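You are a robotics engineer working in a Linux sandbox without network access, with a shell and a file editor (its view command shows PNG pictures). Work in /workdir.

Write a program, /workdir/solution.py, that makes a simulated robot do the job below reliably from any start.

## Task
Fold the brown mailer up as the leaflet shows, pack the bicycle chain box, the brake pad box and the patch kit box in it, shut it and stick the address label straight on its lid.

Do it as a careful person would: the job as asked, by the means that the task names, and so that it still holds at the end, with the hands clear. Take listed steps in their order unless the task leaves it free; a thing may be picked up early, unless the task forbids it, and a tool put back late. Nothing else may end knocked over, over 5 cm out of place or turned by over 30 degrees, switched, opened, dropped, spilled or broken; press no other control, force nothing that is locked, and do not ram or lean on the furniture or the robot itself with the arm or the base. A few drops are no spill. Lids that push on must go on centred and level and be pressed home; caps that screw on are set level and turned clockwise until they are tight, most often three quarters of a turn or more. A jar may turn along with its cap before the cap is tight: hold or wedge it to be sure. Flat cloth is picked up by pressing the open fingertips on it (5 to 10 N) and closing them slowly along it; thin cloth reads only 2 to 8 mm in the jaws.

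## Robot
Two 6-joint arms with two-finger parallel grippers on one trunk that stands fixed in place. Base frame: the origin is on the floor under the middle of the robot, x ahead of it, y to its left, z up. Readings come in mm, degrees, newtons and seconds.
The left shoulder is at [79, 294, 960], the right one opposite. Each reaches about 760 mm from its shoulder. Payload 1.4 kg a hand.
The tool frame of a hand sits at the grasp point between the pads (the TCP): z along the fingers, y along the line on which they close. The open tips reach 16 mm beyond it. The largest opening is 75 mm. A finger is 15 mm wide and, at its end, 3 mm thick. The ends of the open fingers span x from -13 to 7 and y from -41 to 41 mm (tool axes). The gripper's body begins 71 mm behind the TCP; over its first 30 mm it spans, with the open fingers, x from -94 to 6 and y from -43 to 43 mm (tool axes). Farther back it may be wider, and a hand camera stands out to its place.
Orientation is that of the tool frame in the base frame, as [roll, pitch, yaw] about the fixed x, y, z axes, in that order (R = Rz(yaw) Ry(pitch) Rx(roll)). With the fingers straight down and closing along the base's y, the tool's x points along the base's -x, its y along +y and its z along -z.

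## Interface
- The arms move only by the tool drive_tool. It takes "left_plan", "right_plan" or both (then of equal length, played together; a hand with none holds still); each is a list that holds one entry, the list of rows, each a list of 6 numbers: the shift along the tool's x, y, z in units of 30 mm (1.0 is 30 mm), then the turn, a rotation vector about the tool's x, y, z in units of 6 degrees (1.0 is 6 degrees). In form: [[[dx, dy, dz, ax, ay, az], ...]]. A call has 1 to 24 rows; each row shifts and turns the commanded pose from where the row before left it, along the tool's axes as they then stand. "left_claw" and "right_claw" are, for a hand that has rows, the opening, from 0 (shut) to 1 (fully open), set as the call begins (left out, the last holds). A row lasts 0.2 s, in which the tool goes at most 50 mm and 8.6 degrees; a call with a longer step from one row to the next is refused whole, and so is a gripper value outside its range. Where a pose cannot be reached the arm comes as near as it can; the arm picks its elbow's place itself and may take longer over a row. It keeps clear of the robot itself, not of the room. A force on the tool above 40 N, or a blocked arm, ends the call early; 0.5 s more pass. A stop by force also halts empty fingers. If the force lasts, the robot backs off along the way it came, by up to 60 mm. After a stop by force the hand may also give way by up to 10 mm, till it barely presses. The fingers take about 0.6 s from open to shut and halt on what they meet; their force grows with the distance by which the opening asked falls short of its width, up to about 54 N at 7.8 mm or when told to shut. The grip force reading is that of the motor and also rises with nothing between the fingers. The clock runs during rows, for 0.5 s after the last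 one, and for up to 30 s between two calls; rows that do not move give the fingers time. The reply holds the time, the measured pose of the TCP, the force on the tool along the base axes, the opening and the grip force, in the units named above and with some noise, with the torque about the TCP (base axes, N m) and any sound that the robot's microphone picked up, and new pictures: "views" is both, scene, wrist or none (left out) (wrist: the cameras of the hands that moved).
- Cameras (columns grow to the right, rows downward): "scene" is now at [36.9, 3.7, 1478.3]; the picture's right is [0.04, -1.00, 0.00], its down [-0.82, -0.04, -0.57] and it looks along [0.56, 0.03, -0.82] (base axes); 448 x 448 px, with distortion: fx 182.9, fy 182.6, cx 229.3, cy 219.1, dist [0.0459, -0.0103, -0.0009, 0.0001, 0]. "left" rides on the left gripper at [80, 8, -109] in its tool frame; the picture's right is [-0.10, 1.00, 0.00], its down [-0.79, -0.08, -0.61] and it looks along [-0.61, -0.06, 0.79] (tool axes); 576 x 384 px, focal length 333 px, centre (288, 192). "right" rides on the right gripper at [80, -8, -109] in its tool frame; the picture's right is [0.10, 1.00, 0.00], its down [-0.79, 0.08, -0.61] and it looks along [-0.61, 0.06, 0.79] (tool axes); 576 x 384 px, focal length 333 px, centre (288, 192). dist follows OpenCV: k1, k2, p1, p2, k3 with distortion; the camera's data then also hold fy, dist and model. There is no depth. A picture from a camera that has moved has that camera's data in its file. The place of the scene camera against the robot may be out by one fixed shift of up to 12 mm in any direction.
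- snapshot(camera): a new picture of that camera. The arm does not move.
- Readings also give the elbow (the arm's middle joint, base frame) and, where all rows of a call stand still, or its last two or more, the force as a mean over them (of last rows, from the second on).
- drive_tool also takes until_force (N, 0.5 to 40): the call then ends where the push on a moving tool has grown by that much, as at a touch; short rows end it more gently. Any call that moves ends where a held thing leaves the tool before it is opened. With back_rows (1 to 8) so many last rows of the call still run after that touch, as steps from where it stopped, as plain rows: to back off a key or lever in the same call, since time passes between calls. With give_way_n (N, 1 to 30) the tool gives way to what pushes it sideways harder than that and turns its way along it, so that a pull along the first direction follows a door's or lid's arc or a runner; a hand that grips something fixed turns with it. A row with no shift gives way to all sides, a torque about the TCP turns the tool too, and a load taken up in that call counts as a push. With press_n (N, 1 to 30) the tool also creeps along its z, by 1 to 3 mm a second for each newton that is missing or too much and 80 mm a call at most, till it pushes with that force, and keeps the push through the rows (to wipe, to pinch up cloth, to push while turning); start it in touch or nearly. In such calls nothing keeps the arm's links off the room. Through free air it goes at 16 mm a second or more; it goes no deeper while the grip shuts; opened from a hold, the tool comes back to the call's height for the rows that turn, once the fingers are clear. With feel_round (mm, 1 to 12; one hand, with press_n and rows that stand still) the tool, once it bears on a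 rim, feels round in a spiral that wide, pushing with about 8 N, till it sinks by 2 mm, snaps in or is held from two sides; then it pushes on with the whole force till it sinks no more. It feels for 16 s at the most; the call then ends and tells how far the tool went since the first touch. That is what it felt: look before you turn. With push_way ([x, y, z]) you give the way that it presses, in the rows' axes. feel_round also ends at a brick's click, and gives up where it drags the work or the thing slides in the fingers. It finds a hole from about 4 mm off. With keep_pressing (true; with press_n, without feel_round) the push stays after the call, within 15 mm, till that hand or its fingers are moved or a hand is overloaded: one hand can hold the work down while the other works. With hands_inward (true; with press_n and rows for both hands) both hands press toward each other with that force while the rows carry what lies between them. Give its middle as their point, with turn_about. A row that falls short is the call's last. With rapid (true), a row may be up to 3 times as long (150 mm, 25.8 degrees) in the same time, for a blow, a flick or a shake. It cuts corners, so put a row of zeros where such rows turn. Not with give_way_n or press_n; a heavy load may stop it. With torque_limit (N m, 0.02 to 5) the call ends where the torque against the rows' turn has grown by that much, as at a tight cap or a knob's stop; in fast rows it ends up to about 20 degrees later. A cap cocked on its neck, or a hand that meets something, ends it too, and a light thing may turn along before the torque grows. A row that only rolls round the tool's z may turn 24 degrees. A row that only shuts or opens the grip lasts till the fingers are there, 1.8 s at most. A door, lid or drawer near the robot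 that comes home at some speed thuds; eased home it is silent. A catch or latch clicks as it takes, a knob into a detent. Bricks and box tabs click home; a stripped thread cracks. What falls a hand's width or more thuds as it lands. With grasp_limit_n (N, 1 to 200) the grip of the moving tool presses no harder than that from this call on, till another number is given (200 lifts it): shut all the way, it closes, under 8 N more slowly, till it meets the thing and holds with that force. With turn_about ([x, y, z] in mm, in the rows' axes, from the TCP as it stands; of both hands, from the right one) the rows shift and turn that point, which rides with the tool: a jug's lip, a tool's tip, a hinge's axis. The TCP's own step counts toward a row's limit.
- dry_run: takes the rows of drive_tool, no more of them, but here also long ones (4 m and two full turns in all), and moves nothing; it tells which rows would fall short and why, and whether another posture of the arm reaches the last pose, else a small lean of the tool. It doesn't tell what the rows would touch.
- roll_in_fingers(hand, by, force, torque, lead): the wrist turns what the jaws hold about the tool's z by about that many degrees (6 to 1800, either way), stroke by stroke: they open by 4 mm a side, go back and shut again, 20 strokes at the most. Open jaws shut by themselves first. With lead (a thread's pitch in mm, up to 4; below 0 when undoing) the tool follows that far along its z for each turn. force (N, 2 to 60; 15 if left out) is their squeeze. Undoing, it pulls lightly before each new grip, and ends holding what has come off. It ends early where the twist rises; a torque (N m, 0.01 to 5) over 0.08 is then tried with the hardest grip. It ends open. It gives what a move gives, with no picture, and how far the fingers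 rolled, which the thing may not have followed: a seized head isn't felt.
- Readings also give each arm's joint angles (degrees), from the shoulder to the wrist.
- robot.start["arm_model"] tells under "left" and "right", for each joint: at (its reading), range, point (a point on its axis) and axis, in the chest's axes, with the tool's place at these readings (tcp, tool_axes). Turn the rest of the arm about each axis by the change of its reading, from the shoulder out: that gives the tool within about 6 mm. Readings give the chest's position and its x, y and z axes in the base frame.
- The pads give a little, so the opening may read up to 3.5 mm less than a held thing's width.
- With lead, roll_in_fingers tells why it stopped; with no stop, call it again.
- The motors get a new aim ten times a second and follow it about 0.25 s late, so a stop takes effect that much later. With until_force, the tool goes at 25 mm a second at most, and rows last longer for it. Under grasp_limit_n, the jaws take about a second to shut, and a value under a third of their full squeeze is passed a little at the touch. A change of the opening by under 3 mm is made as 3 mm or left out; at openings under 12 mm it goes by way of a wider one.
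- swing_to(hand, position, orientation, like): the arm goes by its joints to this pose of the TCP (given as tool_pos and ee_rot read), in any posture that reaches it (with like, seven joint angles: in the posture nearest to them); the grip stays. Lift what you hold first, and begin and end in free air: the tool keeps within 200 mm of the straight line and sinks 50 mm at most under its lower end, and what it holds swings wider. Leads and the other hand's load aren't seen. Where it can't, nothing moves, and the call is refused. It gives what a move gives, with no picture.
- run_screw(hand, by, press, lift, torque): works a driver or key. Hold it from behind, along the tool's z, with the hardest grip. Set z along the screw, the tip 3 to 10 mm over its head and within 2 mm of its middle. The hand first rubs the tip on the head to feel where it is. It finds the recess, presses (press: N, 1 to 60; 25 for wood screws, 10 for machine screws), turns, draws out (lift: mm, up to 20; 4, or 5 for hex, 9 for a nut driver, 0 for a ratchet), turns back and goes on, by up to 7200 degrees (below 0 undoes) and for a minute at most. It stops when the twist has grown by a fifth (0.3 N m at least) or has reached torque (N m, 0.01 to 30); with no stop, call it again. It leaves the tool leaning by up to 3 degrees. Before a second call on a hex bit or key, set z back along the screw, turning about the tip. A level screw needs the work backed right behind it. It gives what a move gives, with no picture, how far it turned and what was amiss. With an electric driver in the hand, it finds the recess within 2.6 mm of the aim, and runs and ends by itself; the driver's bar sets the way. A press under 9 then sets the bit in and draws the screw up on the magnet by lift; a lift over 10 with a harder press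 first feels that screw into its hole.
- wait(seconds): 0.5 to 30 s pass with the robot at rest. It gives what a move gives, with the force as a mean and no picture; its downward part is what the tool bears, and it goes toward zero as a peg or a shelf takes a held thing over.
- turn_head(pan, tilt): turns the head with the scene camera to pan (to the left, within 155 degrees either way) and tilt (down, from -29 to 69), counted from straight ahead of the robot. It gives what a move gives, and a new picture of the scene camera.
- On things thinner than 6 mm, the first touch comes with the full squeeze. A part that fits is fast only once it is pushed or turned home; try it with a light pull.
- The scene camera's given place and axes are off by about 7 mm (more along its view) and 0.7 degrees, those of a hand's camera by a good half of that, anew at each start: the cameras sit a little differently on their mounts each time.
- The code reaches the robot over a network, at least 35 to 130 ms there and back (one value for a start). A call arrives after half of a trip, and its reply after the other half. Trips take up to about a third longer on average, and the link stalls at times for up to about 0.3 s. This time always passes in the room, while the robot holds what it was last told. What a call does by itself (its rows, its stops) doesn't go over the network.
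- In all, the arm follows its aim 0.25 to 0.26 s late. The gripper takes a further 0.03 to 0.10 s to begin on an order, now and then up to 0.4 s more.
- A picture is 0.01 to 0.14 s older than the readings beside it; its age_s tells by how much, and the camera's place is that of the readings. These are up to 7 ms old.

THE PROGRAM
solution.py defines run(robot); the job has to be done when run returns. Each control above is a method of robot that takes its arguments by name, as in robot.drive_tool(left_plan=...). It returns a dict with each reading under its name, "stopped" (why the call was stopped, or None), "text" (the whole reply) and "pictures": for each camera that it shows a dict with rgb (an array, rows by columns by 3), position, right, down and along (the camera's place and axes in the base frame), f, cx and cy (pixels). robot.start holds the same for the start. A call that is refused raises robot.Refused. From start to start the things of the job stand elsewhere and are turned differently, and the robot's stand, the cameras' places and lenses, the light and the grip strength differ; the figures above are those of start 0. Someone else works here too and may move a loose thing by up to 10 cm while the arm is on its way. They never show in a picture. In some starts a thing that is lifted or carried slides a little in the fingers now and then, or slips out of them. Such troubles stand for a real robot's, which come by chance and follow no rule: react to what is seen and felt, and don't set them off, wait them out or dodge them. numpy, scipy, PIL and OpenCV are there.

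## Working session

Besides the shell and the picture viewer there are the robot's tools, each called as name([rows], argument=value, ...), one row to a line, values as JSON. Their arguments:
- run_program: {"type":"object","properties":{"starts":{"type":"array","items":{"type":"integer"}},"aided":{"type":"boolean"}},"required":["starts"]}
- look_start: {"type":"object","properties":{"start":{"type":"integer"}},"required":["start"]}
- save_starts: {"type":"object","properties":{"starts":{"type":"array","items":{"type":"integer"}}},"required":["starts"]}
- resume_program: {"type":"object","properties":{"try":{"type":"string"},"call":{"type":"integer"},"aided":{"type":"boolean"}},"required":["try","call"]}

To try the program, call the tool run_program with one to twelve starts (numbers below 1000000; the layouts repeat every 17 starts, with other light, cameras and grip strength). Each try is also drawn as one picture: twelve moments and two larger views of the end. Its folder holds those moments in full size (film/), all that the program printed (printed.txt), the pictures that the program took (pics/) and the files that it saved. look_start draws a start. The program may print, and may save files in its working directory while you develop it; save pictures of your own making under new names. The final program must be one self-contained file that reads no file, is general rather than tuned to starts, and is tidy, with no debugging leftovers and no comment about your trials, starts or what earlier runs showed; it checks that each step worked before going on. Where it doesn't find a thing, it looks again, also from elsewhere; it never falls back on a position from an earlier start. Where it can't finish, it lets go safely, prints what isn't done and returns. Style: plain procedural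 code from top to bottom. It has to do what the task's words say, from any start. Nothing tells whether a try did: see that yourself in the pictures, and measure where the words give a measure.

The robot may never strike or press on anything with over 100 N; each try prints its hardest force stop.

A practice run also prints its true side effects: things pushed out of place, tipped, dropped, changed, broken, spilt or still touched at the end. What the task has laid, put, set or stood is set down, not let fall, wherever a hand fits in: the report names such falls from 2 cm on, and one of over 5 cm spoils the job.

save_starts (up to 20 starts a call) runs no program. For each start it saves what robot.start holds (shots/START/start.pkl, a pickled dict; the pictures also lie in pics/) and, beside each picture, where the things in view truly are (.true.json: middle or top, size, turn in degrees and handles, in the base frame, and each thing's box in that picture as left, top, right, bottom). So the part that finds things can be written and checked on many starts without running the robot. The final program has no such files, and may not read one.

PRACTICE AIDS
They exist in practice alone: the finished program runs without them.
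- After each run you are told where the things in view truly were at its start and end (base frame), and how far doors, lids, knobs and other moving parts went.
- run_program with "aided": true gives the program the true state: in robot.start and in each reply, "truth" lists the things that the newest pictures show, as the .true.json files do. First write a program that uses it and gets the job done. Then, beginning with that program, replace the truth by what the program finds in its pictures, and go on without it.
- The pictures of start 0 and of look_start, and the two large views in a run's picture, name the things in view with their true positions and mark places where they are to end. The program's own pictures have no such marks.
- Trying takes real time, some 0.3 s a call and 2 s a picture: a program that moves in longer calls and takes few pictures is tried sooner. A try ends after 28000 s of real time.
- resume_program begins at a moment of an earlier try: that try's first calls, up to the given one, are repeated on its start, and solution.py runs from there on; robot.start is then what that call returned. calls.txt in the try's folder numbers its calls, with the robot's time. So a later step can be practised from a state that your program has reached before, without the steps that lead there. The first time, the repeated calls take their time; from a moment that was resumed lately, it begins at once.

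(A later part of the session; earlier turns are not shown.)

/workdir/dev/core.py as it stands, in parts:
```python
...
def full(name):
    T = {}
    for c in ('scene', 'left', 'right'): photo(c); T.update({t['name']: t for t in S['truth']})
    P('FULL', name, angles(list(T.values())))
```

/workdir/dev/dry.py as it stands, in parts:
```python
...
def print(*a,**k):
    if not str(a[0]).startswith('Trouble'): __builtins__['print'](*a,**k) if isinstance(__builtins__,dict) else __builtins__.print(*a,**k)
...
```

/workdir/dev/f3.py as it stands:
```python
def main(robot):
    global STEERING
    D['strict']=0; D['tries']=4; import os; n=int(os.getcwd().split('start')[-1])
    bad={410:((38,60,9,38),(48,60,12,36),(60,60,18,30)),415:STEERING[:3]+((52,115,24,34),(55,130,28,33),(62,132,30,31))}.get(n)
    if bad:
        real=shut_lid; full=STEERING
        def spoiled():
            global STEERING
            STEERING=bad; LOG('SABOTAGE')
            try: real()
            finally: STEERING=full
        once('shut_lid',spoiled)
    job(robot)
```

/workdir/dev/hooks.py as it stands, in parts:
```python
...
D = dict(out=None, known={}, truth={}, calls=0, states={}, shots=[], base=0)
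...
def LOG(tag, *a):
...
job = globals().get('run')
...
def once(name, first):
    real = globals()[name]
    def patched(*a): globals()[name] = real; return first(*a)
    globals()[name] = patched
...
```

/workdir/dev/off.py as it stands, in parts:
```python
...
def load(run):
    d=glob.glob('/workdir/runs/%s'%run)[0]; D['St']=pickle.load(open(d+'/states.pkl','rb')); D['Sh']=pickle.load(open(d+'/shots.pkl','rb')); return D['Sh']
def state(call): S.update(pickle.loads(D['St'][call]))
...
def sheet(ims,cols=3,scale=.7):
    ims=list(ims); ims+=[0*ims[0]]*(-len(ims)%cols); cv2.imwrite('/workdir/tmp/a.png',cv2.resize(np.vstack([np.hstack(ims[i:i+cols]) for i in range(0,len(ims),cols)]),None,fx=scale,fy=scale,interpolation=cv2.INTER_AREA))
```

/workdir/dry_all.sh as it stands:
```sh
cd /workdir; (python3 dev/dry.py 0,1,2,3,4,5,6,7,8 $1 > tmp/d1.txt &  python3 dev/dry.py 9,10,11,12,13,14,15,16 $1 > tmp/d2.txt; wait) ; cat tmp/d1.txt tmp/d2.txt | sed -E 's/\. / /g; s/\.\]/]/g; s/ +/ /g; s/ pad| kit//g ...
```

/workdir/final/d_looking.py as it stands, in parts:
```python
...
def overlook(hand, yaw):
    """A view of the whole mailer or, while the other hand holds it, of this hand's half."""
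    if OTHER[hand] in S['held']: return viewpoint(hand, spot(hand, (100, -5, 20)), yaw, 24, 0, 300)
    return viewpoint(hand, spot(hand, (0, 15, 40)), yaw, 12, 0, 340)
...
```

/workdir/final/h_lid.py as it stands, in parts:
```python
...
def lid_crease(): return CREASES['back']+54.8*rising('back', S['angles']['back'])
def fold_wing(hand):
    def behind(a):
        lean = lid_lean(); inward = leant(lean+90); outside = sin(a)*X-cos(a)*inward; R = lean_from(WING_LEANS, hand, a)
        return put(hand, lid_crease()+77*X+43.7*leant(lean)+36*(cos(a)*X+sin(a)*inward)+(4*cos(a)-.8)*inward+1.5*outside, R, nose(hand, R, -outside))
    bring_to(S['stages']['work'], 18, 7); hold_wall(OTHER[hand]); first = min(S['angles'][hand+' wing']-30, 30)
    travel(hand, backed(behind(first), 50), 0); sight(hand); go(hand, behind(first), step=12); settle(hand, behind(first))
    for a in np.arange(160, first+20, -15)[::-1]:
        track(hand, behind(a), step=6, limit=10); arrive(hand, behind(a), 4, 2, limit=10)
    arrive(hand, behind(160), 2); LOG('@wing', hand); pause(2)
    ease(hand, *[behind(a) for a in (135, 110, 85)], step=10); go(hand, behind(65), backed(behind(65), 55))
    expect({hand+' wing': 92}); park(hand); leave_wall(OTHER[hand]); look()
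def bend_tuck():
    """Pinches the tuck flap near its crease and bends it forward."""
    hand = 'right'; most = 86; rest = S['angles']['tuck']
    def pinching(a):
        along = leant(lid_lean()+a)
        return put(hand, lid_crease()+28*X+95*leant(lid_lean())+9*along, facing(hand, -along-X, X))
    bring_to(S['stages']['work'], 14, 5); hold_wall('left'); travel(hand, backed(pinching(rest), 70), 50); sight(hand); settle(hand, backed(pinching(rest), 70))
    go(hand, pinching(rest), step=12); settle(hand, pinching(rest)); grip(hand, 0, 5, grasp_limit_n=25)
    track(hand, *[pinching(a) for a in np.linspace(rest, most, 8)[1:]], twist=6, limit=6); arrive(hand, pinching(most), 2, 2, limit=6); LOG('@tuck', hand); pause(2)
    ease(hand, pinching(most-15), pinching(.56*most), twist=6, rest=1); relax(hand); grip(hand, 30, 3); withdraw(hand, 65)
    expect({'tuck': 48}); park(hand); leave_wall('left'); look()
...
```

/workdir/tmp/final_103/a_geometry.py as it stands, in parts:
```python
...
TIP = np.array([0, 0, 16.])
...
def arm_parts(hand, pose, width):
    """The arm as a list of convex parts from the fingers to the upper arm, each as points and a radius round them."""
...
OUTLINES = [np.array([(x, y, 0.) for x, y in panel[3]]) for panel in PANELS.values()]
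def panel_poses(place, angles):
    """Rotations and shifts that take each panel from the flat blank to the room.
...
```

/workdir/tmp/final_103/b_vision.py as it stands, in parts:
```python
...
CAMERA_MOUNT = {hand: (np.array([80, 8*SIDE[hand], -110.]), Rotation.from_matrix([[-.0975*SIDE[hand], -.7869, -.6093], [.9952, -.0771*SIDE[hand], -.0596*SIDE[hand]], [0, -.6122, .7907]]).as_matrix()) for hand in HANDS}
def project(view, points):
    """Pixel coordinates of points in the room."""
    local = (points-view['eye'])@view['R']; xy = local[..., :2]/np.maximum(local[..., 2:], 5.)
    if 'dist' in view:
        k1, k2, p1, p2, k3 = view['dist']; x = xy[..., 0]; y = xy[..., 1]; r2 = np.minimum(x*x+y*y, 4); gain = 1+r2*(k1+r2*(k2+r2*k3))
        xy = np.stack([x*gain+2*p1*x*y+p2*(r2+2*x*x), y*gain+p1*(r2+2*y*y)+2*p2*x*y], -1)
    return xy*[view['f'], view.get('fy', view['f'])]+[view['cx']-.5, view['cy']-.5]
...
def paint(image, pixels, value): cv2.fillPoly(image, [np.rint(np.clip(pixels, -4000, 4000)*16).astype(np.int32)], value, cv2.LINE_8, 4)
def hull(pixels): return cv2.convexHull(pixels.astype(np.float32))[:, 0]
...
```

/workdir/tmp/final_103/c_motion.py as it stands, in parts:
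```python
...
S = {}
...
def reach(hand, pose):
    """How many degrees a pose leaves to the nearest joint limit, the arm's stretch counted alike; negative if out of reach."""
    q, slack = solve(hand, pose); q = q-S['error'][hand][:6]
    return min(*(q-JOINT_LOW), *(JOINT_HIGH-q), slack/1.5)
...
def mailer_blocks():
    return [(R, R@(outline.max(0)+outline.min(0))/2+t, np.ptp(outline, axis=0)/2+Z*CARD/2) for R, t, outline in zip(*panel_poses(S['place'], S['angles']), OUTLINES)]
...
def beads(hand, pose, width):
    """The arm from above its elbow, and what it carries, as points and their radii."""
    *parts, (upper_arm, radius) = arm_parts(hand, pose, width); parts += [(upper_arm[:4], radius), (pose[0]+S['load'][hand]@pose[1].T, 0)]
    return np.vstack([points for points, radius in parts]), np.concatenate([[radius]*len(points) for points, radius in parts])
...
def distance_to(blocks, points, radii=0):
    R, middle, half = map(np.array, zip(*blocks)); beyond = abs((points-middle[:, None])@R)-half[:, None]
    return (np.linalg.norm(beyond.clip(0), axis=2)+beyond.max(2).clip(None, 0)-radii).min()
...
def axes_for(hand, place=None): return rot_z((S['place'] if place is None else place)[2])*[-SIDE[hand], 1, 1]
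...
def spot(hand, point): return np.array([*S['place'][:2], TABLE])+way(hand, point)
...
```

```bash
cd /workdir && cat dev/dry.py | cut -c1-240; sh dry_all.sh | cut -c1-330
```

```text
"""kinematic dry run over the layouts: python3 dev/dry.py 0,1,2 [first step] [last step]"""
exec(open('/workdir/dev/off.py').read()); import json
class Refused(Exception): pass
FOOT=[]
class Fake:
    Refused=Refused
    def __init__(s,st): s.start=st; s.seen={}; s.p={h:(np.array(st[h+'_tool_pos']),Rotation.from_euler('xyz',st[h+'_ee_rot'],degrees=True).as_matrix()) for h in HANDS}; s.w={h:75 for h in HANDS}; s.t=0; s.n=0
    def warn(s,kind,v,txt=''):
        names=[f.name for f in traceback.extract_stack()[3:] if f.name not in('go','drive','drive_tool','warn','check','<listcomp>','<lambda>','track','work','arrive','ease','settle','grip','relax')]
        k=(kind,'>'.join(names[-2:]))
        if k not in s.seen or v<s.seen[k][0]: s.seen[k]=(v,txt)
    def check(s,h):
        q=inverse(h,s.p[h]); m=np.minimum(q-JOINT_LOW,JOINT_HIGH-q)
        if m.min()<2: s.warn('limit '+h[0],m.min(),'j%d'%(m.argmin()+1))
        if q[2]<19: s.warn('straight '+h[0],q[2]-14)
        B={k:beads(k,s.p[k],s.w[k]) for k in HANDS}; g=gap_between(B['left'],B['right'])
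        if g<3: s.warn('gap',g)
        pts,rad=B[h]; fb=fixed_blocks(); nf=2*len(FINGER); fn=[f.name for f in traceback.extract_stack()]
        for nm,bl,i0,lim in (('table',fb[:1],nf,3),('room',fb[1:8],0,5),('feeder',fb[8:],nf if 'take_label' in fn else 0,12),('box',box_blocks(),nf if 'shift_box' in fn or 'pick' in fn else 0,3)):
            i1=len(pts)-len(S['load'][h]) if nm=='table' else len(pts)
            if bl and (d:=distance_to(bl,pts[i0:i1],rad[i0:i1]))<lim: s.warn(nm+' '+h[0],d)
        if 'travel' in fn and S['place'] is not None and (d:=distance_to(mailer_blocks(),pts,rad))<4: s.warn('mailer '+h[0],d)
        if 'label' in S['things'] and S['place'] is not None and not {'slide','shift_box','clear_away'}&set(fn) and (d:=distance_to(fb[8:],carried(panel_poses(S['place'],S['angles']),EDGE_PANEL,EDGE_POINT)))<8: s.warn('card-feeder',d)
        if not {'shift_box','pack','take_label'}&set(fn): FOOT.append((pts-rad[:,None]*Z)[pts[:,2]-rad<TABLE+28])
    def reply(s):
        r=dict(time=s.t,stopped=None,text='click' if 'lock_side' in [f.name for f in traceback.extract_stack()] else '')
        for h in HANDS:
            w=s.w[h]; fn=[f.name for f in traceback.extract_stack()]
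            if w==0 and 'hold_wall' in fn: w=8
            if w==0 and ('pick' in fn and h==s.last or h in S['carried']): w=BOXES[S['carried'].get(h,D.get('name'))][1][1]-1
            r.update({h+'_gripper_force':0,h+'_tool_pos':s.p[h][0].tolist(),h+'_ee_rot':Rotation.from_matrix(s.p[h][1]).as_euler('xyz',degrees=True).tolist(),h+'_width':w,h+'_wrist_force':[0,0,0],h+'_joint angles':np.insert(inverse(h,s.p[h]
        s.n+=1; return r
    def drive_tool(s,**k):
        n=max(len(k[h+'_plan'][0]) for h in HANDS if h+'_plan' in k); s.t+=.2*n+.6
        for i in range(n):
            for h in HANDS:
                if h+'_plan' in k:
                    if h+'_claw' in k: s.w[h]=k[h+'_claw']*75
                    r=np.array(k[h+'_plan'][0][i]); p,R=s.p[h]; s.last=h
                    if norm(r[:3])*30>50 or norm(r[3:])*6>8.6: s.warn('row',0,str(r))
                    s.p[h]=(p+R@r[:3]*30,R@turn(r[3:]*6))
                    if (i%2==0 or i==n-1) and norm(r)>1e-6: s.check(h)
        return s.reply()
    def wait(s,seconds): s.t+=seconds; return s.reply()
def truths(s):
    T={}
    for f in glob.glob(f'/workdir/shots/{s}/pics/*.true.json'):
        J=json.load(open(f)); J=J if isinstance(J,list) else J.get('things',J); T.update({t['name']:np.array([*t['centre'][:2],t['yaw']]) for t in J if 'centre' in t and 'yaw' in t})
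    if s==2: T['brake pad box']=np.array([560,260,30.])
    return T
EDGES=[350,250,350,350,300,300,350,250,300,300,300,300,300,300,250,300,300]; RIGHTS=[-445,-515,-488,-350,-462,-395,-425,-510,-404,-366,-480,-405,-402,-364,-484,-548,-412]
def look(expected=None,hands=HANDS):
    expect(expected or {})
    for hand in hands:
        for yaw in (50,) if len(hands)==2 else (75,10): travel(hand,overlook(hand,yaw),0)
        park(hand)
def look_pose(hand,a): return viewpoint(hand, spot(hand, (0, 15, 40)), 50, 12, 0, 340)
def sight(hand): pass
real_pushing=pushing
def pushing(hand,pose,force,tip=TIP,torque=0*Z):
    r=reach(hand,real_pushing(hand,pose,force,tip,torque))
    if r<0: S['robot'].warn('pushlimit '+hand[0],r)
    return pose
def print(*a,**k):
    if not str(a[0]).startswith('Trouble'): __builtins__['print'](*a,**k) if isinstance(__builtins__,dict) else __builtins__.print(*a,**k)
def look_at(hand,name): D['name']=name; return S['things'][name]
def shoot(h): return None
def view_of(s): return None
def spot_thing(n,v,p=None): return p,1
def fit_label(pivot,hangs): return 1,label_goal(),10
def watch(hand,l,t): expect({'lid':l,'tuck':t})
def overhang(hand,name): travel(hand, viewpoint(hand, spot('right', STOWAGE[name][0]), 10, 0, 0, 300), 0); return 0*X
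def fit_block(v,g,*a): return g,1
def box_contrast(*a): pass
def sight(hand,s=1): pass
def sighted(hand,s=1): return True
real_rock=rock_loose
def rock_loose(hand): real_rock(hand); return True
def LOG(tag,*a):
    if tag=='TROUBLE': D['ev'].append('TROUBLE %s %s'%([(f.name,f.lineno) for f in traceback.extract_tb(a[0].__traceback__)[1:4]],a[0])); raise KeyError('stop')
    if tag=='route' and a[2]<6: D['ev'].append('route %s %s %s %d'%(traceback.extract_stack()[-4].name,a[0],[int(i) for i in a[1]],a[2]))
    if tag=='@laid': D['laid']=1
    if tag=='stages': D['ev'].append('y%d'%a[1][1])
    if tag in('shift','pull','pitch'): D['ev'].append(tag+' '+' '.join(fmt(x.round() if isinstance(x,np.ndarray) else x)[:40].replace('bicycle ','').replace(' box','') for x in a))
def dry(s,first=None,last=None,stages=None):
    st=pickle.load(open(f'/workdir/shots/{s}/start.pkl','rb')); F=Fake(st); begin(F); T=truths(s); S['place']=T['brown mailer']; S['place'][2]=wrap(S['place'][2]+90)-90; D['ev']=[]; D['laid']=0; D['tries']=4
    S['table']=np.array([EDGES[s],RIGHTS[s],RIGHTS[s]+950.])
    for n in BOXES: keep_thing(n,T[n])
    keep_thing('label',T['address label']); choose_stages(); S['stages'].update(stages or {})
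    try:
        park(*HANDS)
        if first: first(); F.seen={}
        work(last)
    except KeyError as e: pass
    except Exception as e: D['ev'].append('CRASH %s %r'%([(f.name,f.lineno) for f in traceback.extract_tb(sys.exc_info()[2])[-4:]],e))
    return F
def report(s,F):
    print('==',s,'calls',F.n,'t',round(F.t),{k:v.round().astype(int).tolist() for k,v in S['stages'].items()} if D.get('showstages') else '',' | '.join(D['ev'])); print('   ','; '.join('%s %s %d%s'%(*k,v[0],' '+v[1] if v[1] else '') for k,v
if __name__=='__main__' and len(sys.argv)>1:
    for s in map(int,sys.argv[1].split(',')): report(s,dry(s,last=sys.argv[2] if len(sys.argv)>2 else None))
== 0 calls 555 t 1055 y76 | shift brake [481 412 -81] 0 [480 420 0] | route hold_top left [0, 4, 1] 4 | pitch 28 28.9
 card-feeder travel 0
== 1 calls 578 t 1086 y76 | shift chain [367 281 -141] 0 [540 340 -30] | shift brake [512 241 -166] 20 [620 260 -30] | shift patch [328 -309 -10] 10 [340 -300 -30] | route hold_top left [0, 4, 1] 4 | pitch 46 8.4
 feeder r shift_box>pick 2; feeder r shift_box>set_down 0
== 2 calls 572 t 1082 y76 | shift chain [426 272 -77] 0 [540 360 -30] | pull brake [560 260 -150] | shift brake [470 267 -150] 0 [480 300 0] | route hold_top left [0, 4, 1] 4 | pitch 28 22.6
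== 3 calls 555 t 1052 y76 | shift patch [432 -236 -165] 0 [440 -280 0] | route hold_top left [0, 4, 1] 4 | pitch 28 28.9
== 4 calls 555 t 1055 y76 | shift chain [457 357 -156] 0 [450 420 0] | route hold_top left [0, 4, 1] 4 | pitch 28 28.9
== 5 calls 560 t 1071 y86 | shift brake [359 370 -67] 0 [350 440 0] | pull chain [641 286 -68] | route hold_top left [0, 4, 1] 4 | pitch 28 28.9
== 6 calls 603 t 1203 y76 | shift patch [444 -169 -140] 0 [440 -280 0] | pull brake [626 315 -103] | route hold_top left [0, 4, 1] 4 | pitch 28 28.9
== 7 calls 577 t 1112 y86 | shift chain [360 280 -56] 0 [540 320 30] | shift brake [469 208 -97] 20 [620 260 0] | route hold_top left [0, 4, 1] 4 | pitch 40 8.6
== 8 calls 556 t 1065 y96 | shift chain [405 350 -73] 0 [410 440 0] | route hold_top left [0, 4, 1] 4 | pitch 28 24.8
== 9 calls 577 t 1107 y96 | shift brake [377 361 -174] 0 [370 440 0] | shift patch [438 -170 -178] 20 [430 -260 0] | route hold_top left [0, 4, 1] 4 | pitch 28 12.6
 feeder r shift_box>pick 9
== 10 calls 567 t 1074 y76 | shift brake [435 343 -25] 0 [530 340 0] | shift chain [598 227 -74] 30 [610 260 0] | route hold_top left [0, 4, 1] 4 | pitch 28 19.4
== 11 calls 566 t 1068 y76 | shift brake [434 372 -51] 0 [430 420 0] | shift patch [333 -180 -81] 0 [350 -280 0] | route hold_top left [0, 4, 1] 4 | pitch 28 15.3
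 pushlimit r rock_loose>pushing -4; limit r rock_loose>rock_loose 0 j6
== 12 calls 560 t 1066 y76 | shift patch [405 -228 -153] 0 [410 -280 0] | pull brake [646 288 -110] | route pick left [0, 6, 3, 1] 4 | route hold_top left [0, 4, 1] 4 | pitch 28 20.4
== 13 calls 568 t 1082 y86 | shift chain [384 372 -35] 0 [390 440 0] | shift patch [389 -115 -169] 10 [390 -260 0] | route hold_top left [0, 4, 1] 4 | pitch 28 11.9
 limit r rock_loose>rock_loose 0 j6; pushlimit r rock_loose>pushing -5
== 14 calls 566 t 1073 y76 | shift chain [347 275 -16] 0 [560 300 90] | shift brake [479 351 -106] 0 [520 400 0] | route hold_top left [0, 4, 1] 4 | pitch 28 23.9
== 15 calls 569 t 1071 y36 | shift chain [395 282 -135] 20 [570 340 0] | shift brake [511 257 -126] 0 [550 240 90] | route hold_top left [0, 4, 1] 4 | pitch 28 13.5
 limit r bend_tuck 0 j4; limit r rock_loose>rock_loose 0 j6; pushlimit r rock_loose>pushing -5
== 16 calls 567 t 1077 y96 | shift chain [420 349 -180] 0 [410 440 0] | shift patch [367 -165 -62] 0 [370 -260 0] | route hold_top left [0, 4, 1] 4 | pitch 28 15.3
```

```bash
cd /workdir && sed -i "s/for yaw in (50,) if len(hands)==2 else (75,10): travel/for yaw in (75,10) if len(hands)==1 else (50,0) if hand=='right' and begun('lid') else (50,): travel/" dev/dry.py && cat > tmp/s23.py <<'E'
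exec(open('/workdir/dev/off.py').read())
load('103_start409'); state(828)
for yaw in (0,-15,-30,50):
    pose=overlook('right',yaw); print(yaw,((pose[0]+pose[1]@TIP-spot('right',0*Z))@axes_for('right')).round(), reach('right',pose), distance_to(mailer_blocks(),*beads('right',pose,0)), ((pose[0]+pose[1]@CAMERA_MOUNT['right'][0]-spot('right',0*Z))@axes_for('right')).round())
pose=overlook('right',0); eye,ax=CAMERA_MOUNT['right']; v=dict(R=pose[1]@ax,eye=pose[0]+pose[1]@eye,f=333,cx=288,cy=192)
ims=[]
for w in (66,92):
    im=np.full((384,576,3),200,np.uint8); P=panel_poses(S['place'],{**S['angles'],'right wing':w,'tuck':0})
    for R,t,o in zip(*P,OUTLINES): paint(im,project(v,o@R.T+t),(60,100,150))
    for R,t,o in zip(*P,OUTLINES): cv2.polylines(im,[project(v,o@R.T+t).astype(np.int32)],True,(0,0,0))
    for pts,r in arm_parts('right',pose,0)[:2]: paint(im,hull(project(v,pts)),(30,30,30))
    ims.append(im[::-1,::-1])
sheet(ims,2,.8)
E
python3 tmp/s23.py; python3 dev/dry.py 0,15,16 | cut -c1-300
```

```text
0 [ 24. -83. 205.] 11.561756695795594 86.50824685341979 [  65. -179.  311.]
-15 [ 24. -83. 205.] 11.561756695795594 86.50824685341979 [  65. -179.  311.]
-30 [ 24. -83. 205.] 11.561756695795594 86.50824685341979 [  65. -179.  311.]
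50 [ 76. -51. 205.] 19.083500977840515 63.38378712321581 [ 165. -106.  311.]
== 0 calls 560 t 1066  y76 | shift brake pad [481. 412. -81.] 0 [480. 420. 0.] | route hold_top left [0, 4, 1] 4 | pitch 28 28.9
    card-feeder travel 0
== 15 calls 574 t 1085  y36 | shift chain [ 395. 282. -135.] 20 [570. 340. 0.] | shift brake pad [ 511. 257. -126.] 0 [550. 240. 90.] | route hold_top left [0, 4, 1] 4 | pitch 28 13.5
    limit r bend_tuck 0 j4; limit r rock_loose>rock_loose 0 j6; pushlimit r rock_loose>pushing -5
== 16 calls 572 t 1088  y96 | shift chain [ 420. 349. -180.] 0 [410. 440. 0.] | shift patch kit [ 367. -165. -62.] 0 [ 370. -260. 0.] | route hold_top left [0, 4, 1] 4 | pitch 28 15.3
    
```

View /workdir/tmp/a.png

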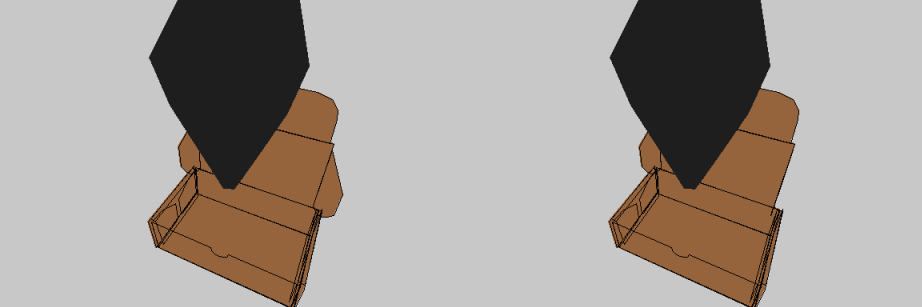

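```bash
cd /workdir && python3 - <<'E'
import re
src=open('final/h_lid.py').read(); w=src[src.index('def fold_wing'):src.index('def bend_tuck')]
w=w.replace('def fold_wing','def weak_wing').replace('160','115').replace('(135, 110, 85)','(100, 85)')
open('dev/f3.py','w').write(w+'''def main(robot):
    global STEERING
    D['strict']=0; import os; n=int(os.getcwd().split('start')[-1])
    bad={512:((38,60,9,38),(48,60,12,36),(60,60,18,30))}.get(n)
    if bad:
        real=shut_lid; full=STEERING
        def spoiled():
            global STEERING
            STEERING=bad; LOG('SABOTAGE')
            try: real()
            finally: STEERING=full
        once('shut_lid',spoiled)
    if n==521: once('fold_wing',weak_wing)
    if n==513: once('lock_in',lambda hand: LOG('SABOTAGE'))
    if n==525:
        real_lock=lock_in
        def first(hand): real_lock(hand); once('lock_in',lambda hand: LOG('SABOTAGE') if hand=='left' else first(hand))
        once('lock_in',first)
    job(robot)
''')
E
sh mk.sh dev/f3.py && cp -r final tmp/final_104
```

```text
(no output)
```

run_program(starts=[511,512,513,514,516,519,520,521,522,523,525,526], aided=true)

```text
start 511: the program ran to its end; ended at 1719 s after 1052 calls; force stops 0; side effects: none; picture: runs/104_start511/film.png
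truly, at the start (base frame, mm): brown mailer middle [370.0, -9.0, 751.0], turned -98.0 degrees; bicycle chain box middle [367.0, 281.0, 760.0], turned -141.0 degrees; brown mailer inside top [374.0, -10.0, 753.0], turned -98.0 degrees; brake pad box middle [512.0, 241.0, 759.0], turned -166.0 degrees; patch kit box middle [328.0, -309.0, 760.0], turned 170.0 degrees; address label middle [419.0, -367.0, 826.0], turned -91.0 degrees; brown mailer left front ear middle [311.0, 106.0, 751.0], turned to -0.0 degrees (shut 90.0, open 0.0); brown mailer right outer wall middle [353.0, -124.0, 751.0], turned to -0.0 degrees (shut 90.0, open 0.0); brown mailer right front ear middle [281.0, -104.0, 751.0], turned to -0.0 degrees (shut 90.0, open 0.0); brown mailer right wall top middle [349.0, -155.0, 751.0], turned to -0.0 degrees (shut 90.0, open 0.0); brown mailer right inner wall middle [345.0, -185.0, 751.0], turned to -0.0 degrees (shut 90.0, open 0.0); brown mailer left outer wall middle [386.0, 105.0, 751.0], turned to -0.0 degrees (shut 90.0, open 0.0); brown mailer left wall top middle [391.0, 136.0, 751.0], turned to -0.0 degrees (shut 90.0, open 0.0); brown mailer left inner wall middle [395.0, 166.0, 751.0], turned to -0.0 degrees (shut 90.0, open 0.0); brown mailer right back ear middle [429.0, -125.0, 751.0], turned to 0.0 degrees (shut 90.0, open 0.0); brown mailer front wall middle [294.0, 1.0, 751.0], turned to 0.0 degrees (shut 90.0, open 0.0)
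truly, at the end (base frame, mm): address label middle [403.0, 37.0, 806.0], turned -99.0 degrees; brown mailer left wall top middle [417.0, 146.0, 806.0], turned to 93.5 degrees (shut 90.0, open 0.0); brown mailer left outer wall middle [417.0, 149.0, 779.0], turned to 89.5 degrees (shut 90.0, open 0.0); brown mailer left inner wall middle [416.0, 142.0, 779.0], turned to 85.7 degrees (shut 90.0, open 0.0); label feeder middle [472.0, -368.0, 787.0], turned -92.0 degrees; brown mailer front wall middle [355.0, 70.0, 779.0], turned to 89.1 degrees (shut 90.0, open 0.0); brown mailer tuck flap middle [358.0, 69.0, 778.0], turned to 88.0 degrees (shut 90.0, open 0.0); brown mailer lid middle [404.0, 62.0, 804.0], turned to 91.5 degrees (shut 90.0, open 0.0); brown mailer right wall top middle [390.0, -22.0, 807.0], turned to 85.9 degrees (shut 90.0, open 0.0); brown mailer right outer wall middle [389.0, -26.0, 779.0], turned to 89.5 degrees (shut 90.0, open 0.0); brown mailer right inner wall middle [390.0, -19.0, 780.0], turned to 93.4 degrees (shut 90.0, open 0.0); brown mailer back wall middle [451.0, 54.0, 779.0], turned to 91.3 degrees (shut 90.0, open 0.0); shaker hood middle [461.0, 640.0, 1065.0], turned to -0.0 degrees (shut 0.0, open 100.0); shaker carriage middle [490.0, 640.0, 971.0], slid to 0.0 (shut -12.0, open 12.0)
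truly, parts that move: brown mailer left front ear turns from 90 (shut) to 0 (open) degrees: -0 at the start, -28.9 to 136.5 on the way, 89.4 at the end; brown mailer right outer wall turns from 90 (shut) to 0 (open) degrees: -0 at the start, -0 to 90.5 on the way, 89.5 at the end; brown mailer right front ear turns from 90 (shut) to 0 (open) degrees: -0 at the start, -28.9 to 139.2 on the way, 89.4 at the end; brown mailer right wall top turns from 90 (shut) to 0 (open) degrees: -0 at the start, -0 to 99.1 on the way, 85.9 at the end; brown mailer right inner wall turns from 90 (shut) to 0 (open) degrees: -0 at the start, -0 to 106.9 on the way, 93.4 at the end; brown mailer left outer wall turns from 90 (shut) to 0 (open) degrees: -0 at the start, -0 to 90.5 on the way, 89.5 at the end; brown mailer left wall top turns from 90 (shut) to 0 (open) degrees: -0 at the start, -0.3 to 99.4 on the way, 93.5 at the end; brown mailer left inner wall turns from 90 (shut) to 0 (open) degrees: -0 at the start, -0 to 109 on the way, 85.7 at the end
Trouble while packing the bicycle chain box: the arm was stopped: stopped in row 2 (left hand): the held thing left the tool; the commanded pose is now the measured one
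The mailer is packed, shut and labelled.

start 512: the program ran to its end; ended at 1840 s after 1164 calls; force stops 0; side effects: none; picture: runs/104_start512/film.png
truly, at the start (base frame, mm): brown mailer middle [465.0, -18.0, 751.0], turned -94.0 degrees; bicycle chain box middle [426.0, 272.0, 760.0], turned 103.0 degrees; brown mailer inside top [469.0, -19.0, 753.0], turned -94.0 degrees; brake pad box middle [596.0, 279.0, 759.0], turned 172.0 degrees; patch kit box middle [453.0, -437.0, 760.0], turned 0.0 degrees; address label middle [599.0, -314.0, 826.0], turned -80.0 degrees; brown mailer right front ear middle [382.0, -118.0, 751.0], turned to -0.0 degrees (shut 90.0, open 0.0); brown mailer left front ear middle [398.0, 93.0, 751.0], turned to -0.0 degrees (shut 90.0, open 0.0); brown mailer right wall top middle [454.0, -165.0, 751.0], turned to -0.0 degrees (shut 90.0, open 0.0); brown mailer right inner wall middle [452.0, -195.0, 751.0], turned to -0.0 degrees (shut 90.0, open 0.0); brown mailer front wall middle [389.0, -13.0, 751.0], turned to 0.0 degrees (shut 90.0, open 0.0); brown mailer right outer wall middle [456.0, -134.0, 751.0], turned to -0.0 degrees (shut 90.0, open 0.0); brown mailer left outer wall middle [474.0, 97.0, 751.0], turned to -0.0 degrees (shut 90.0, open 0.0); brown mailer left wall top middle [476.0, 128.0, 751.0], turned to -0.0 degrees (shut 90.0, open 0.0); brown mailer left inner wall middle [478.0, 158.0, 751.0], turned to -0.0 degrees (shut 90.0, open 0.0); brown mailer right back ear middle [532.0, -130.0, 751.0], turned to 0.0 degrees (shut 90.0, open 0.0)
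truly, at the end (base frame, mm): address label middle [412.0, 41.0, 806.0], turned -95.0 degrees; brown mailer left wall top middle [418.0, 146.0, 806.0], turned to 93.5 degrees (shut 90.0, open 0.0); brown mailer left outer wall middle [418.0, 149.0, 779.0], turned to 89.5 degrees (shut 90.0, open 0.0); brown mailer left inner wall middle [418.0, 142.0, 779.0], turned to 85.8 degrees (shut 90.0, open 0.0); brown mailer front wall middle [363.0, 64.0, 779.0], turned to 89.1 degrees (shut 90.0, open 0.0); brown mailer tuck flap middle [366.0, 64.0, 778.0], turned to 88.0 degrees (shut 90.0, open 0.0); brown mailer lid middle [413.0, 61.0, 804.0], turned to 91.5 degrees (shut 90.0, open 0.0); brown mailer right wall top middle [407.0, -24.0, 807.0], turned to 85.5 degrees (shut 90.0, open 0.0); brown mailer right outer wall middle [407.0, -27.0, 779.0], turned to 89.5 degrees (shut 90.0, open 0.0); brown mailer right inner wall middle [407.0, -20.0, 780.0], turned to 93.7 degrees (shut 90.0, open 0.0); brown mailer back wall middle [461.0, 58.0, 779.0], turned to 91.3 degrees (shut 90.0, open 0.0)
truly, parts that move: brown mailer right front ear turns from 90 (shut) to 0 (open) degrees: -0 at the start, -26.8 to 137.7 on the way, 89.4 at the end; brown mailer left front ear turns from 90 (shut) to 0 (open) degrees: -0 at the start, -26.8 to 137.3 on the way, 89.4 at the end; brown mailer right wall top turns from 90 (shut) to 0 (open) degrees: -0 at the start, -0 to 98.7 on the way, 85.5 at the end; brown mailer right inner wall turns from 90 (shut) to 0 (open) degrees: -0 at the start, -0.1 to 108 on the way, 93.7 at the end; brown mailer front wall turns from 90 (shut) to 0 (open) degrees: 0 at the start, -13.4 to 147.8 on the way, 89.1 at the end; brown mailer right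 outer wall turns from 90 (shut) to 0 (open) degrees: -0 at the start, -0 to 90.6 on the way, 89.5 at the end; brown mailer left outer wall turns from 90 (shut) to 0 (open) degrees: -0 at the start, -0 to 90.5 on the way, 89.5 at the end; brown mailer left wall top turns from 90 (shut) to 0 (open) degrees: -0 at the start, -0 to 99.4 on the way, 93.5 at the end
The mailer is packed, shut and labelled.

start 513: the program ran to its end; ended at 800 s after 453 calls; force stops 0; side effects: none; picture: runs/104_start513/film.png
truly, at the start (base frame, mm): brown mailer middle [450.0, 140.0, 751.0], turned -102.0 degrees; bicycle chain box middle [445.0, 431.0, 760.0], turned 139.0 degrees; brown mailer inside top [454.0, 139.0, 753.0], turned -102.0 degrees; brake pad box middle [559.0, 384.0, 759.0], turned -171.0 degrees; patch kit box middle [432.0, -236.0, 760.0], turned 15.0 degrees; address label middle [669.0, -158.0, 826.0], turned -82.0 degrees; brown mailer front wall middle [376.0, 156.0, 751.0], turned to 0.0 degrees (shut 90.0, open 0.0); brown mailer left front ear middle [399.0, 260.0, 751.0], turned to -0.0 degrees (shut 90.0, open 0.0); brown mailer left outer wall middle [474.0, 254.0, 751.0], turned to -0.0 degrees (shut 90.0, open 0.0); brown mailer left wall top middle [481.0, 284.0, 751.0], turned to -0.0 degrees (shut 90.0, open 0.0); brown mailer right front ear middle [354.0, 52.0, 751.0], turned to -0.0 degrees (shut 90.0, open 0.0); brown mailer left inner wall middle [487.0, 313.0, 751.0], turned to -0.0 degrees (shut 90.0, open 0.0); brown mailer right inner wall middle [413.0, -33.0, 751.0], turned to -0.0 degrees (shut 90.0, open 0.0); brown mailer right outer wall middle [426.0, 27.0, 751.0], turned to -0.0 degrees (shut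 90.0, open 0.0); brown mailer left back ear middle [546.0, 228.0, 751.0], turned to 0.0 degrees (shut 90.0, open 0.0); brown mailer back wall middle [525.0, 124.0, 751.0], turned to -0.0 degrees (shut 90.0, open 0.0)
truly, at the end (base frame, mm): brown mailer middle [422.0, 70.0, 751.0], turned -98.0 degrees; bicycle chain box middle [445.0, 431.0, 760.0], turned 139.0 degrees; brown mailer inside top [426.0, 70.0, 753.0], turned -98.0 degrees; brake pad box middle [559.0, 384.0, 759.0], turned -171.0 degrees; patch kit box middle [430.0, -278.0, 760.0], turned -1.0 degrees; address label middle [669.0, -158.0, 826.0], turned -82.0 degrees; brown mailer left front ear middle [407.0, 163.0, 778.0], turned to 78.9 degrees (shut 90.0, open 0.0); brown mailer left inner wall middle [448.0, 245.0, 753.0], turned to -0.0 degrees (shut 90.0, open 0.0); brown mailer left wall top middle [444.0, 216.0, 752.0], turned to 0.6 degrees (shut 90.0, open 0.0); brown mailer left lid wing middle [489.0, 158.0, 854.0], turned to -0.8 degrees (shut 90.0, open 0.0); brown mailer left outer wall middle [439.0, 185.0, 752.0], turned to 0.7 degrees (shut 90.0, open 0.0); brown mailer front wall middle [373.0, 78.0, 779.0], turned to 88.5 degrees (shut 90.0, open 0.0); brown mailer left back ear middle [464.0, 153.0, 778.0], turned to 81.6 degrees (shut 90.0, open 0.0); brown mailer tuck flap middle [478.0, 62.0, 925.0], turned to 0.6 degrees (shut 90.0, open 0.0); brown mailer lid middle [475.0, 63.0, 854.0], turned to -1.1 degrees (shut 90.0, open 0.0); brown mailer right lid wing middle [461.0, -33.0, 854.0], turned to 0.1 degrees (shut 90.0, open 0.0)
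truly, parts that move: brown mailer front wall turns from 90 (shut) to 0 (open) degrees: 0 at the start, -1.4 to 146.6 on the way, 88.5 at the end; brown mailer left front ear turns from 90 (shut) to 0 (open) degrees: -0 at the start, -23.2 to 139.7 on the way, 78.9 at the end; brown mailer left outer wall turns from 90 (shut) to 0 (open) degrees: -0 at the start, -0 to 2.4 on the way, 0.7 at the end; brown mailer left wall top turns from 90 (shut) to 0 (open) degrees: -0 at the start, -0 to 0.7 on the way, 0.6 at the end; brown mailer right front ear turns from 90 (shut) to 0 (open) degrees: -0 at the start, -23.2 to 139.7 on the way, 89.4 at the end; brown mailer left inner wall turns from 90 (shut) to 0 (open) degrees: -0 at the start, -0 to -0 on the way, -0 at the end; brown mailer right inner wall turns from 90 (shut) to 0 (open) degrees: -0 at the start, -0.1 to 108.6 on the way, 99.3 at the end; brown mailer right outer wall turns from 90 (shut) to 0 (open) degrees: -0 at the start, -0 to 91.3 on the way, 89.6 at the end
Trouble while folding the right side wall: the arm was stopped: stopped in row 21 (left hand): the arm was blocked (forearm on something outside); the commanded pose is now the measured one
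Trouble while folding the right side wall: the arm was stopped: stopped in row 21 (left hand): the arm was blocked (forearm on something outside); the commanded pose is now the measured one
Trouble while folding the right side wall: the arm was stopped: stopped in row 21 (left hand): the arm was blocked (forearm on something outside); the commanded pose is now the measured one
Trouble while folding the right side wall: the arm was stopped: stopped in row 21 (left hand): the arm was blocked (forearm on something outside); the commanded pose is now the measured one
Trouble while folding the right side wall: the arm was stopped: stopped in row 21 (left hand): the arm was blocked (forearm on something outside); the commanded pose is now the measured one
Stopping: folding the right side wall did not succeed
Not done: the mailer is not folded up; the bicycle chain box is not packed; the brake pad box is not packed; the patch kit box is not packed; the lid is not shut; the label is not stuck on

start 514: the program ran to its end; ended at 1501 s after 934 calls; force stops 0; side effects: none; picture: runs/104_start514/film.png
truly, at the start (base frame, mm): brown mailer middle [482.0, -6.0, 751.0], turned -100.0 degrees; bicycle chain box middle [457.0, 357.0, 760.0], turned -156.0 degrees; brown mailer inside top [486.0, -6.0, 753.0], turned -100.0 degrees; brake pad box middle [651.0, 264.0, 759.0], turned 140.0 degrees; patch kit box middle [435.0, -379.0, 760.0], turned -4.0 degrees; address label middle [579.0, -228.0, 826.0], turned -112.0 degrees; brown mailer right front ear middle [389.0, -97.0, 751.0], turned to -0.0 degrees (shut 90.0, open 0.0); brown mailer right inner wall middle [450.0, -180.0, 751.0], turned to -0.0 degrees (shut 90.0, open 0.0);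 brown mailer right wall top middle [456.0, -150.0, 751.0], turned to -0.0 degrees (shut 90.0, open 0.0); brown mailer right outer wall middle [461.0, -120.0, 751.0], turned to -0.0 degrees (shut 90.0, open 0.0); brown mailer front wall middle [407.0, 8.0, 751.0], turned to 0.0 degrees (shut 90.0, open 0.0); brown mailer right back ear middle [537.0, -124.0, 751.0], turned to 0.0 degrees (shut 90.0, open 0.0); shaker hood middle [511.0, 690.0, 1065.0], turned to -0.0 degrees (shut 0.0, open 100.0); brown mailer back wall middle [557.0, -19.0, 751.0], turned to -0.0 degrees (shut 90.0, open 0.0); brown mailer left front ear middle [427.0, 112.0, 751.0], turned to -0.0 degrees (shut 90.0, open 0.0); shaker carriage middle [540.0, 690.0, 971.0], slid to 0.0 (shut -12.0, open 12.0)
truly, at the end (base frame, mm): address label middle [403.0, 58.0, 806.0], turned -96.0 degrees; brown mailer left wall top middle [413.0, 162.0, 806.0], turned to 93.9 degrees (shut 90.0, open 0.0); brown mailer left outer wall middle [414.0, 165.0, 779.0], turned to 89.5 degrees (shut 90.0, open 0.0); brown mailer left inner wall middle [413.0, 158.0, 779.0], turned to 85.3 degrees (shut 90.0, open 0.0); brown mailer front wall middle [356.0, 82.0, 779.0], turned to 89.1 degrees (shut 90.0, open 0.0); brown mailer tuck flap middle [359.0, 82.0, 778.0], turned to 88.0 degrees (shut 90.0, open 0.0); brown mailer lid middle [405.0, 77.0, 804.0], turned to 91.5 degrees (shut 90.0, open 0.0); brown mailer back wall middle [453.0, 73.0, 779.0], turned to 91.3 degrees (shut 90.0, open 0.0); brown mailer right wall top middle [396.0, -7.0, 807.0], turned to 84.3 degrees (shut 90.0, open 0.0); brown mailer right outer wall middle [396.0, -11.0, 779.0], turned to 89.5 degrees (shut 90.0, open 0.0); brown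 mailer right inner wall middle [397.0, -4.0, 780.0], turned to 94.9 degrees (shut 90.0, open 0.0); label feeder middle [628.0, -248.0, 787.0], turned -112.0 degrees
truly, parts that move: brown mailer right front ear turns from 90 (shut) to 0 (open) degrees: -0 at the start, -27.8 to 139.5 on the way, 89.4 at the end; brown mailer right inner wall turns from 90 (shut) to 0 (open) degrees: -0 at the start, -0.1 to 110.1 on the way, 94.9 at the end; brown mailer right wall top turns from 90 (shut) to 0 (open) degrees: -0 at the start, -0 to 99.2 on the way, 84.3 at the end; brown mailer right outer wall turns from 90 (shut) to 0 (open) degrees: -0 at the start, -0 to 90.8 on the way, 89.5 at the end; brown mailer front wall turns from 90 (shut) to 0 (open) degrees: 0 at the start, 0 to 148.4 on the way, 89.1 at the end; brown mailer right back ear turns from 90 (shut) to 0 (open) degrees: 0 at the start, -5.4 to 144.8 on the way, 89.4 at the end; shaker hood turns from 0 (shut) to 100 (open) degrees: -0 at the start, -0 to -0 on the way, -0 at the end; brown mailer back wall turns from 90 (shut) to 0 (open) degrees: -0 at the start, -0 to 143.2 on the way, 91.3 at the end
The mailer is packed, shut and labelled.

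start 516: the program ran to its end; ended at 1792 s after 1065 calls; force stops 0; side effects: none; picture: runs/104_start516/film.png
truly, at the start (base frame, mm): brown mailer middle [541.0, 146.0, 751.0], turned 138.0 degrees; bicycle chain box middle [530.0, 422.0, 760.0], turned -112.0 degrees; brown mailer inside top [538.0, 143.0, 753.0], turned 138.0 degrees; brake pad box middle [626.0, 315.0, 759.0], turned -103.0 degrees; patch kit box middle [444.0, -169.0, 760.0], turned -140.0 degrees; address label middle [648.0, -226.0, 826.0], turned -87.0 degrees; brown mailer right inner wall middle [409.0, 263.0, 751.0], turned to -0.0 degrees (shut 90.0, open 0.0); brown mailer tuck flap middle [393.0, -20.0, 751.0], turned to -0.0 degrees (shut 90.0, open 0.0); brown mailer right wall top middle [431.0, 243.0, 751.0], turned to -0.0 degrees (shut 90.0, open 0.0); brown mailer right back ear middle [412.0, 160.0, 751.0], turned to 0.0 degrees (shut 90.0, open 0.0); brown mailer right outer wall middle [454.0, 223.0, 751.0], turned to -0.0 degrees (shut 90.0, open 0.0); brown mailer right lid wing middle [367.0, 97.0, 751.0], turned to 0.0 degrees (shut 90.0, open 0.0); brown mailer lid middle [440.0, 33.0, 751.0], turned to -0.0 degrees (shut 90.0, open 0.0); brown mailer right front ear middle [511.0, 272.0, 751.0], turned to -0.0 degrees (shut 90.0, open 0.0); brown mailer left lid wing middle [512.0, -32.0, 751.0], turned to 0.0 degrees (shut 90.0, open 0.0); brown mailer back wall middle [490.0, 89.0, 751.0], turned to -0.0 degrees (shut 90.0, open 0.0)
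truly, at the end (base frame, mm): address label middle [425.0, 37.0, 806.0], turned -98.0 degrees; brown mailer left wall top middle [435.0, 144.0, 806.0], turned to 93.7 degrees (shut 90.0, open 0.0); brown mailer left outer wall middle [435.0, 147.0, 779.0], turned to 89.5 degrees (shut 90.0, open 0.0); brown mailer left inner wall middle [434.0, 140.0, 779.0], turned to 85.5 degrees (shut 90.0, open 0.0); brown mailer front wall middle [375.0, 66.0, 779.0], turned to 89.1 degrees (shut 90.0, open 0.0); brown mailer tuck flap middle [378.0, 65.0, 778.0], turned to 88.0 degrees (shut 90.0, open 0.0); brown mailer lid middle [424.0, 59.0, 804.0], turned to 91.5 degrees (shut 90.0, open 0.0); brown mailer right wall top middle [413.0, -25.0, 807.0], turned to 85.6 degrees (shut 90.0, open 0.0); brown mailer right outer wall middle [412.0, -28.0, 779.0], turned to 89.5 degrees (shut 90.0, open 0.0); brown mailer right inner wall middle [413.0, -21.0, 780.0], turned to 93.6 degrees (shut 90.0, open 0.0); brown mailer back wall middle [472.0, 53.0, 779.0], turned to 91.3 degrees (shut 90.0, open 0.0)
truly, parts that move: brown mailer right inner wall turns from 90 (shut) to 0 (open) degrees: -0 at the start, -0.1 to 102.7 on the way, 93.6 at the end; brown mailer tuck flap turns from 90 (shut) to 0 (open) degrees: -0 at the start, -0 to 115.3 on the way, 88 at the end; brown mailer right wall top turns from 90 (shut) to 0 (open) degrees: -0 at the start, -0 to 99.3 on the way, 85.6 at the end; brown mailer right back ear turns from 90 (shut) to 0 (open) degrees: 0 at the start, -5.1 to 145.1 on the way, 89.4 at the end; brown mailer right outer wall turns from 90 (shut) to 0 (open) degrees: -0 at the start, -0.1 to 91.5 on the way, 89.5 at the end; brown mailer right lid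 wing turns from 90 (shut) to 0 (open) degrees: 0 at the start, 0 to 165.5 on the way, 95.6 at the end; brown mailer lid turns from 90 (shut) to 0 (open) degrees: -0 at the start, -3 to 91.5 on the way, 91.5 at the end; brown mailer right front ear turns from 90 (shut) to 0 (open) degrees: -0 at the start, -25.2 to 138.9 on the way, 89.4 at the end
The mailer is packed, shut and labelled.

start 519: the program ran to its end; ended at 1713 s after 1082 calls; force stops 0; side effects: none; picture: runs/104_start519/film.png
truly, at the start (base frame, mm): brown mailer middle [490.0, 159.0, 751.0], turned -114.0 degrees; bicycle chain box middle [536.0, 423.0, 760.0], turned 92.0 degrees; brown mailer inside top [494.0, 157.0, 753.0], turned -114.0 degrees; brake pad box middle [377.0, 361.0, 759.0], turned -174.0 degrees; patch kit box middle [438.0, -170.0, 760.0], turned -178.0 degrees; address label middle [536.0, -156.0, 826.0], turned -124.0 degrees; brown mailer front wall middle [421.0, 190.0, 751.0], turned to 0.0 degrees (shut 90.0, open 0.0); brown mailer right front ear middle [378.0, 93.0, 751.0], turned to -0.0 degrees (shut 90.0, open 0.0); brown mailer right inner wall middle [418.0, -3.0, 751.0], turned to -0.0 degrees (shut 90.0, open 0.0); brown mailer left front ear middle [465.0, 286.0, 751.0], turned to -0.0 degrees (shut 90.0, open 0.0); brown mailer right wall top middle [430.0, 25.0, 751.0], turned to -0.0 degrees (shut 90.0, open 0.0); brown mailer right outer wall middle [443.0, 53.0, 751.0], turned to -0.0 degrees (shut 90.0, open 0.0); brown mailer left outer wall middle [538.0, 264.0, 751.0], turned to -0.0 degrees (shut 90.0, open 0.0); brown mailer left wall top middle [550.0, 293.0, 751.0], turned to -0.0 degrees (shut 90.0, open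 0.0); brown mailer right back ear middle [515.0, 31.0, 751.0], turned to 0.0 degrees (shut 90.0, open 0.0); brown mailer back wall middle [560.0, 127.0, 751.0], turned to -0.0 degrees (shut 90.0, open 0.0)
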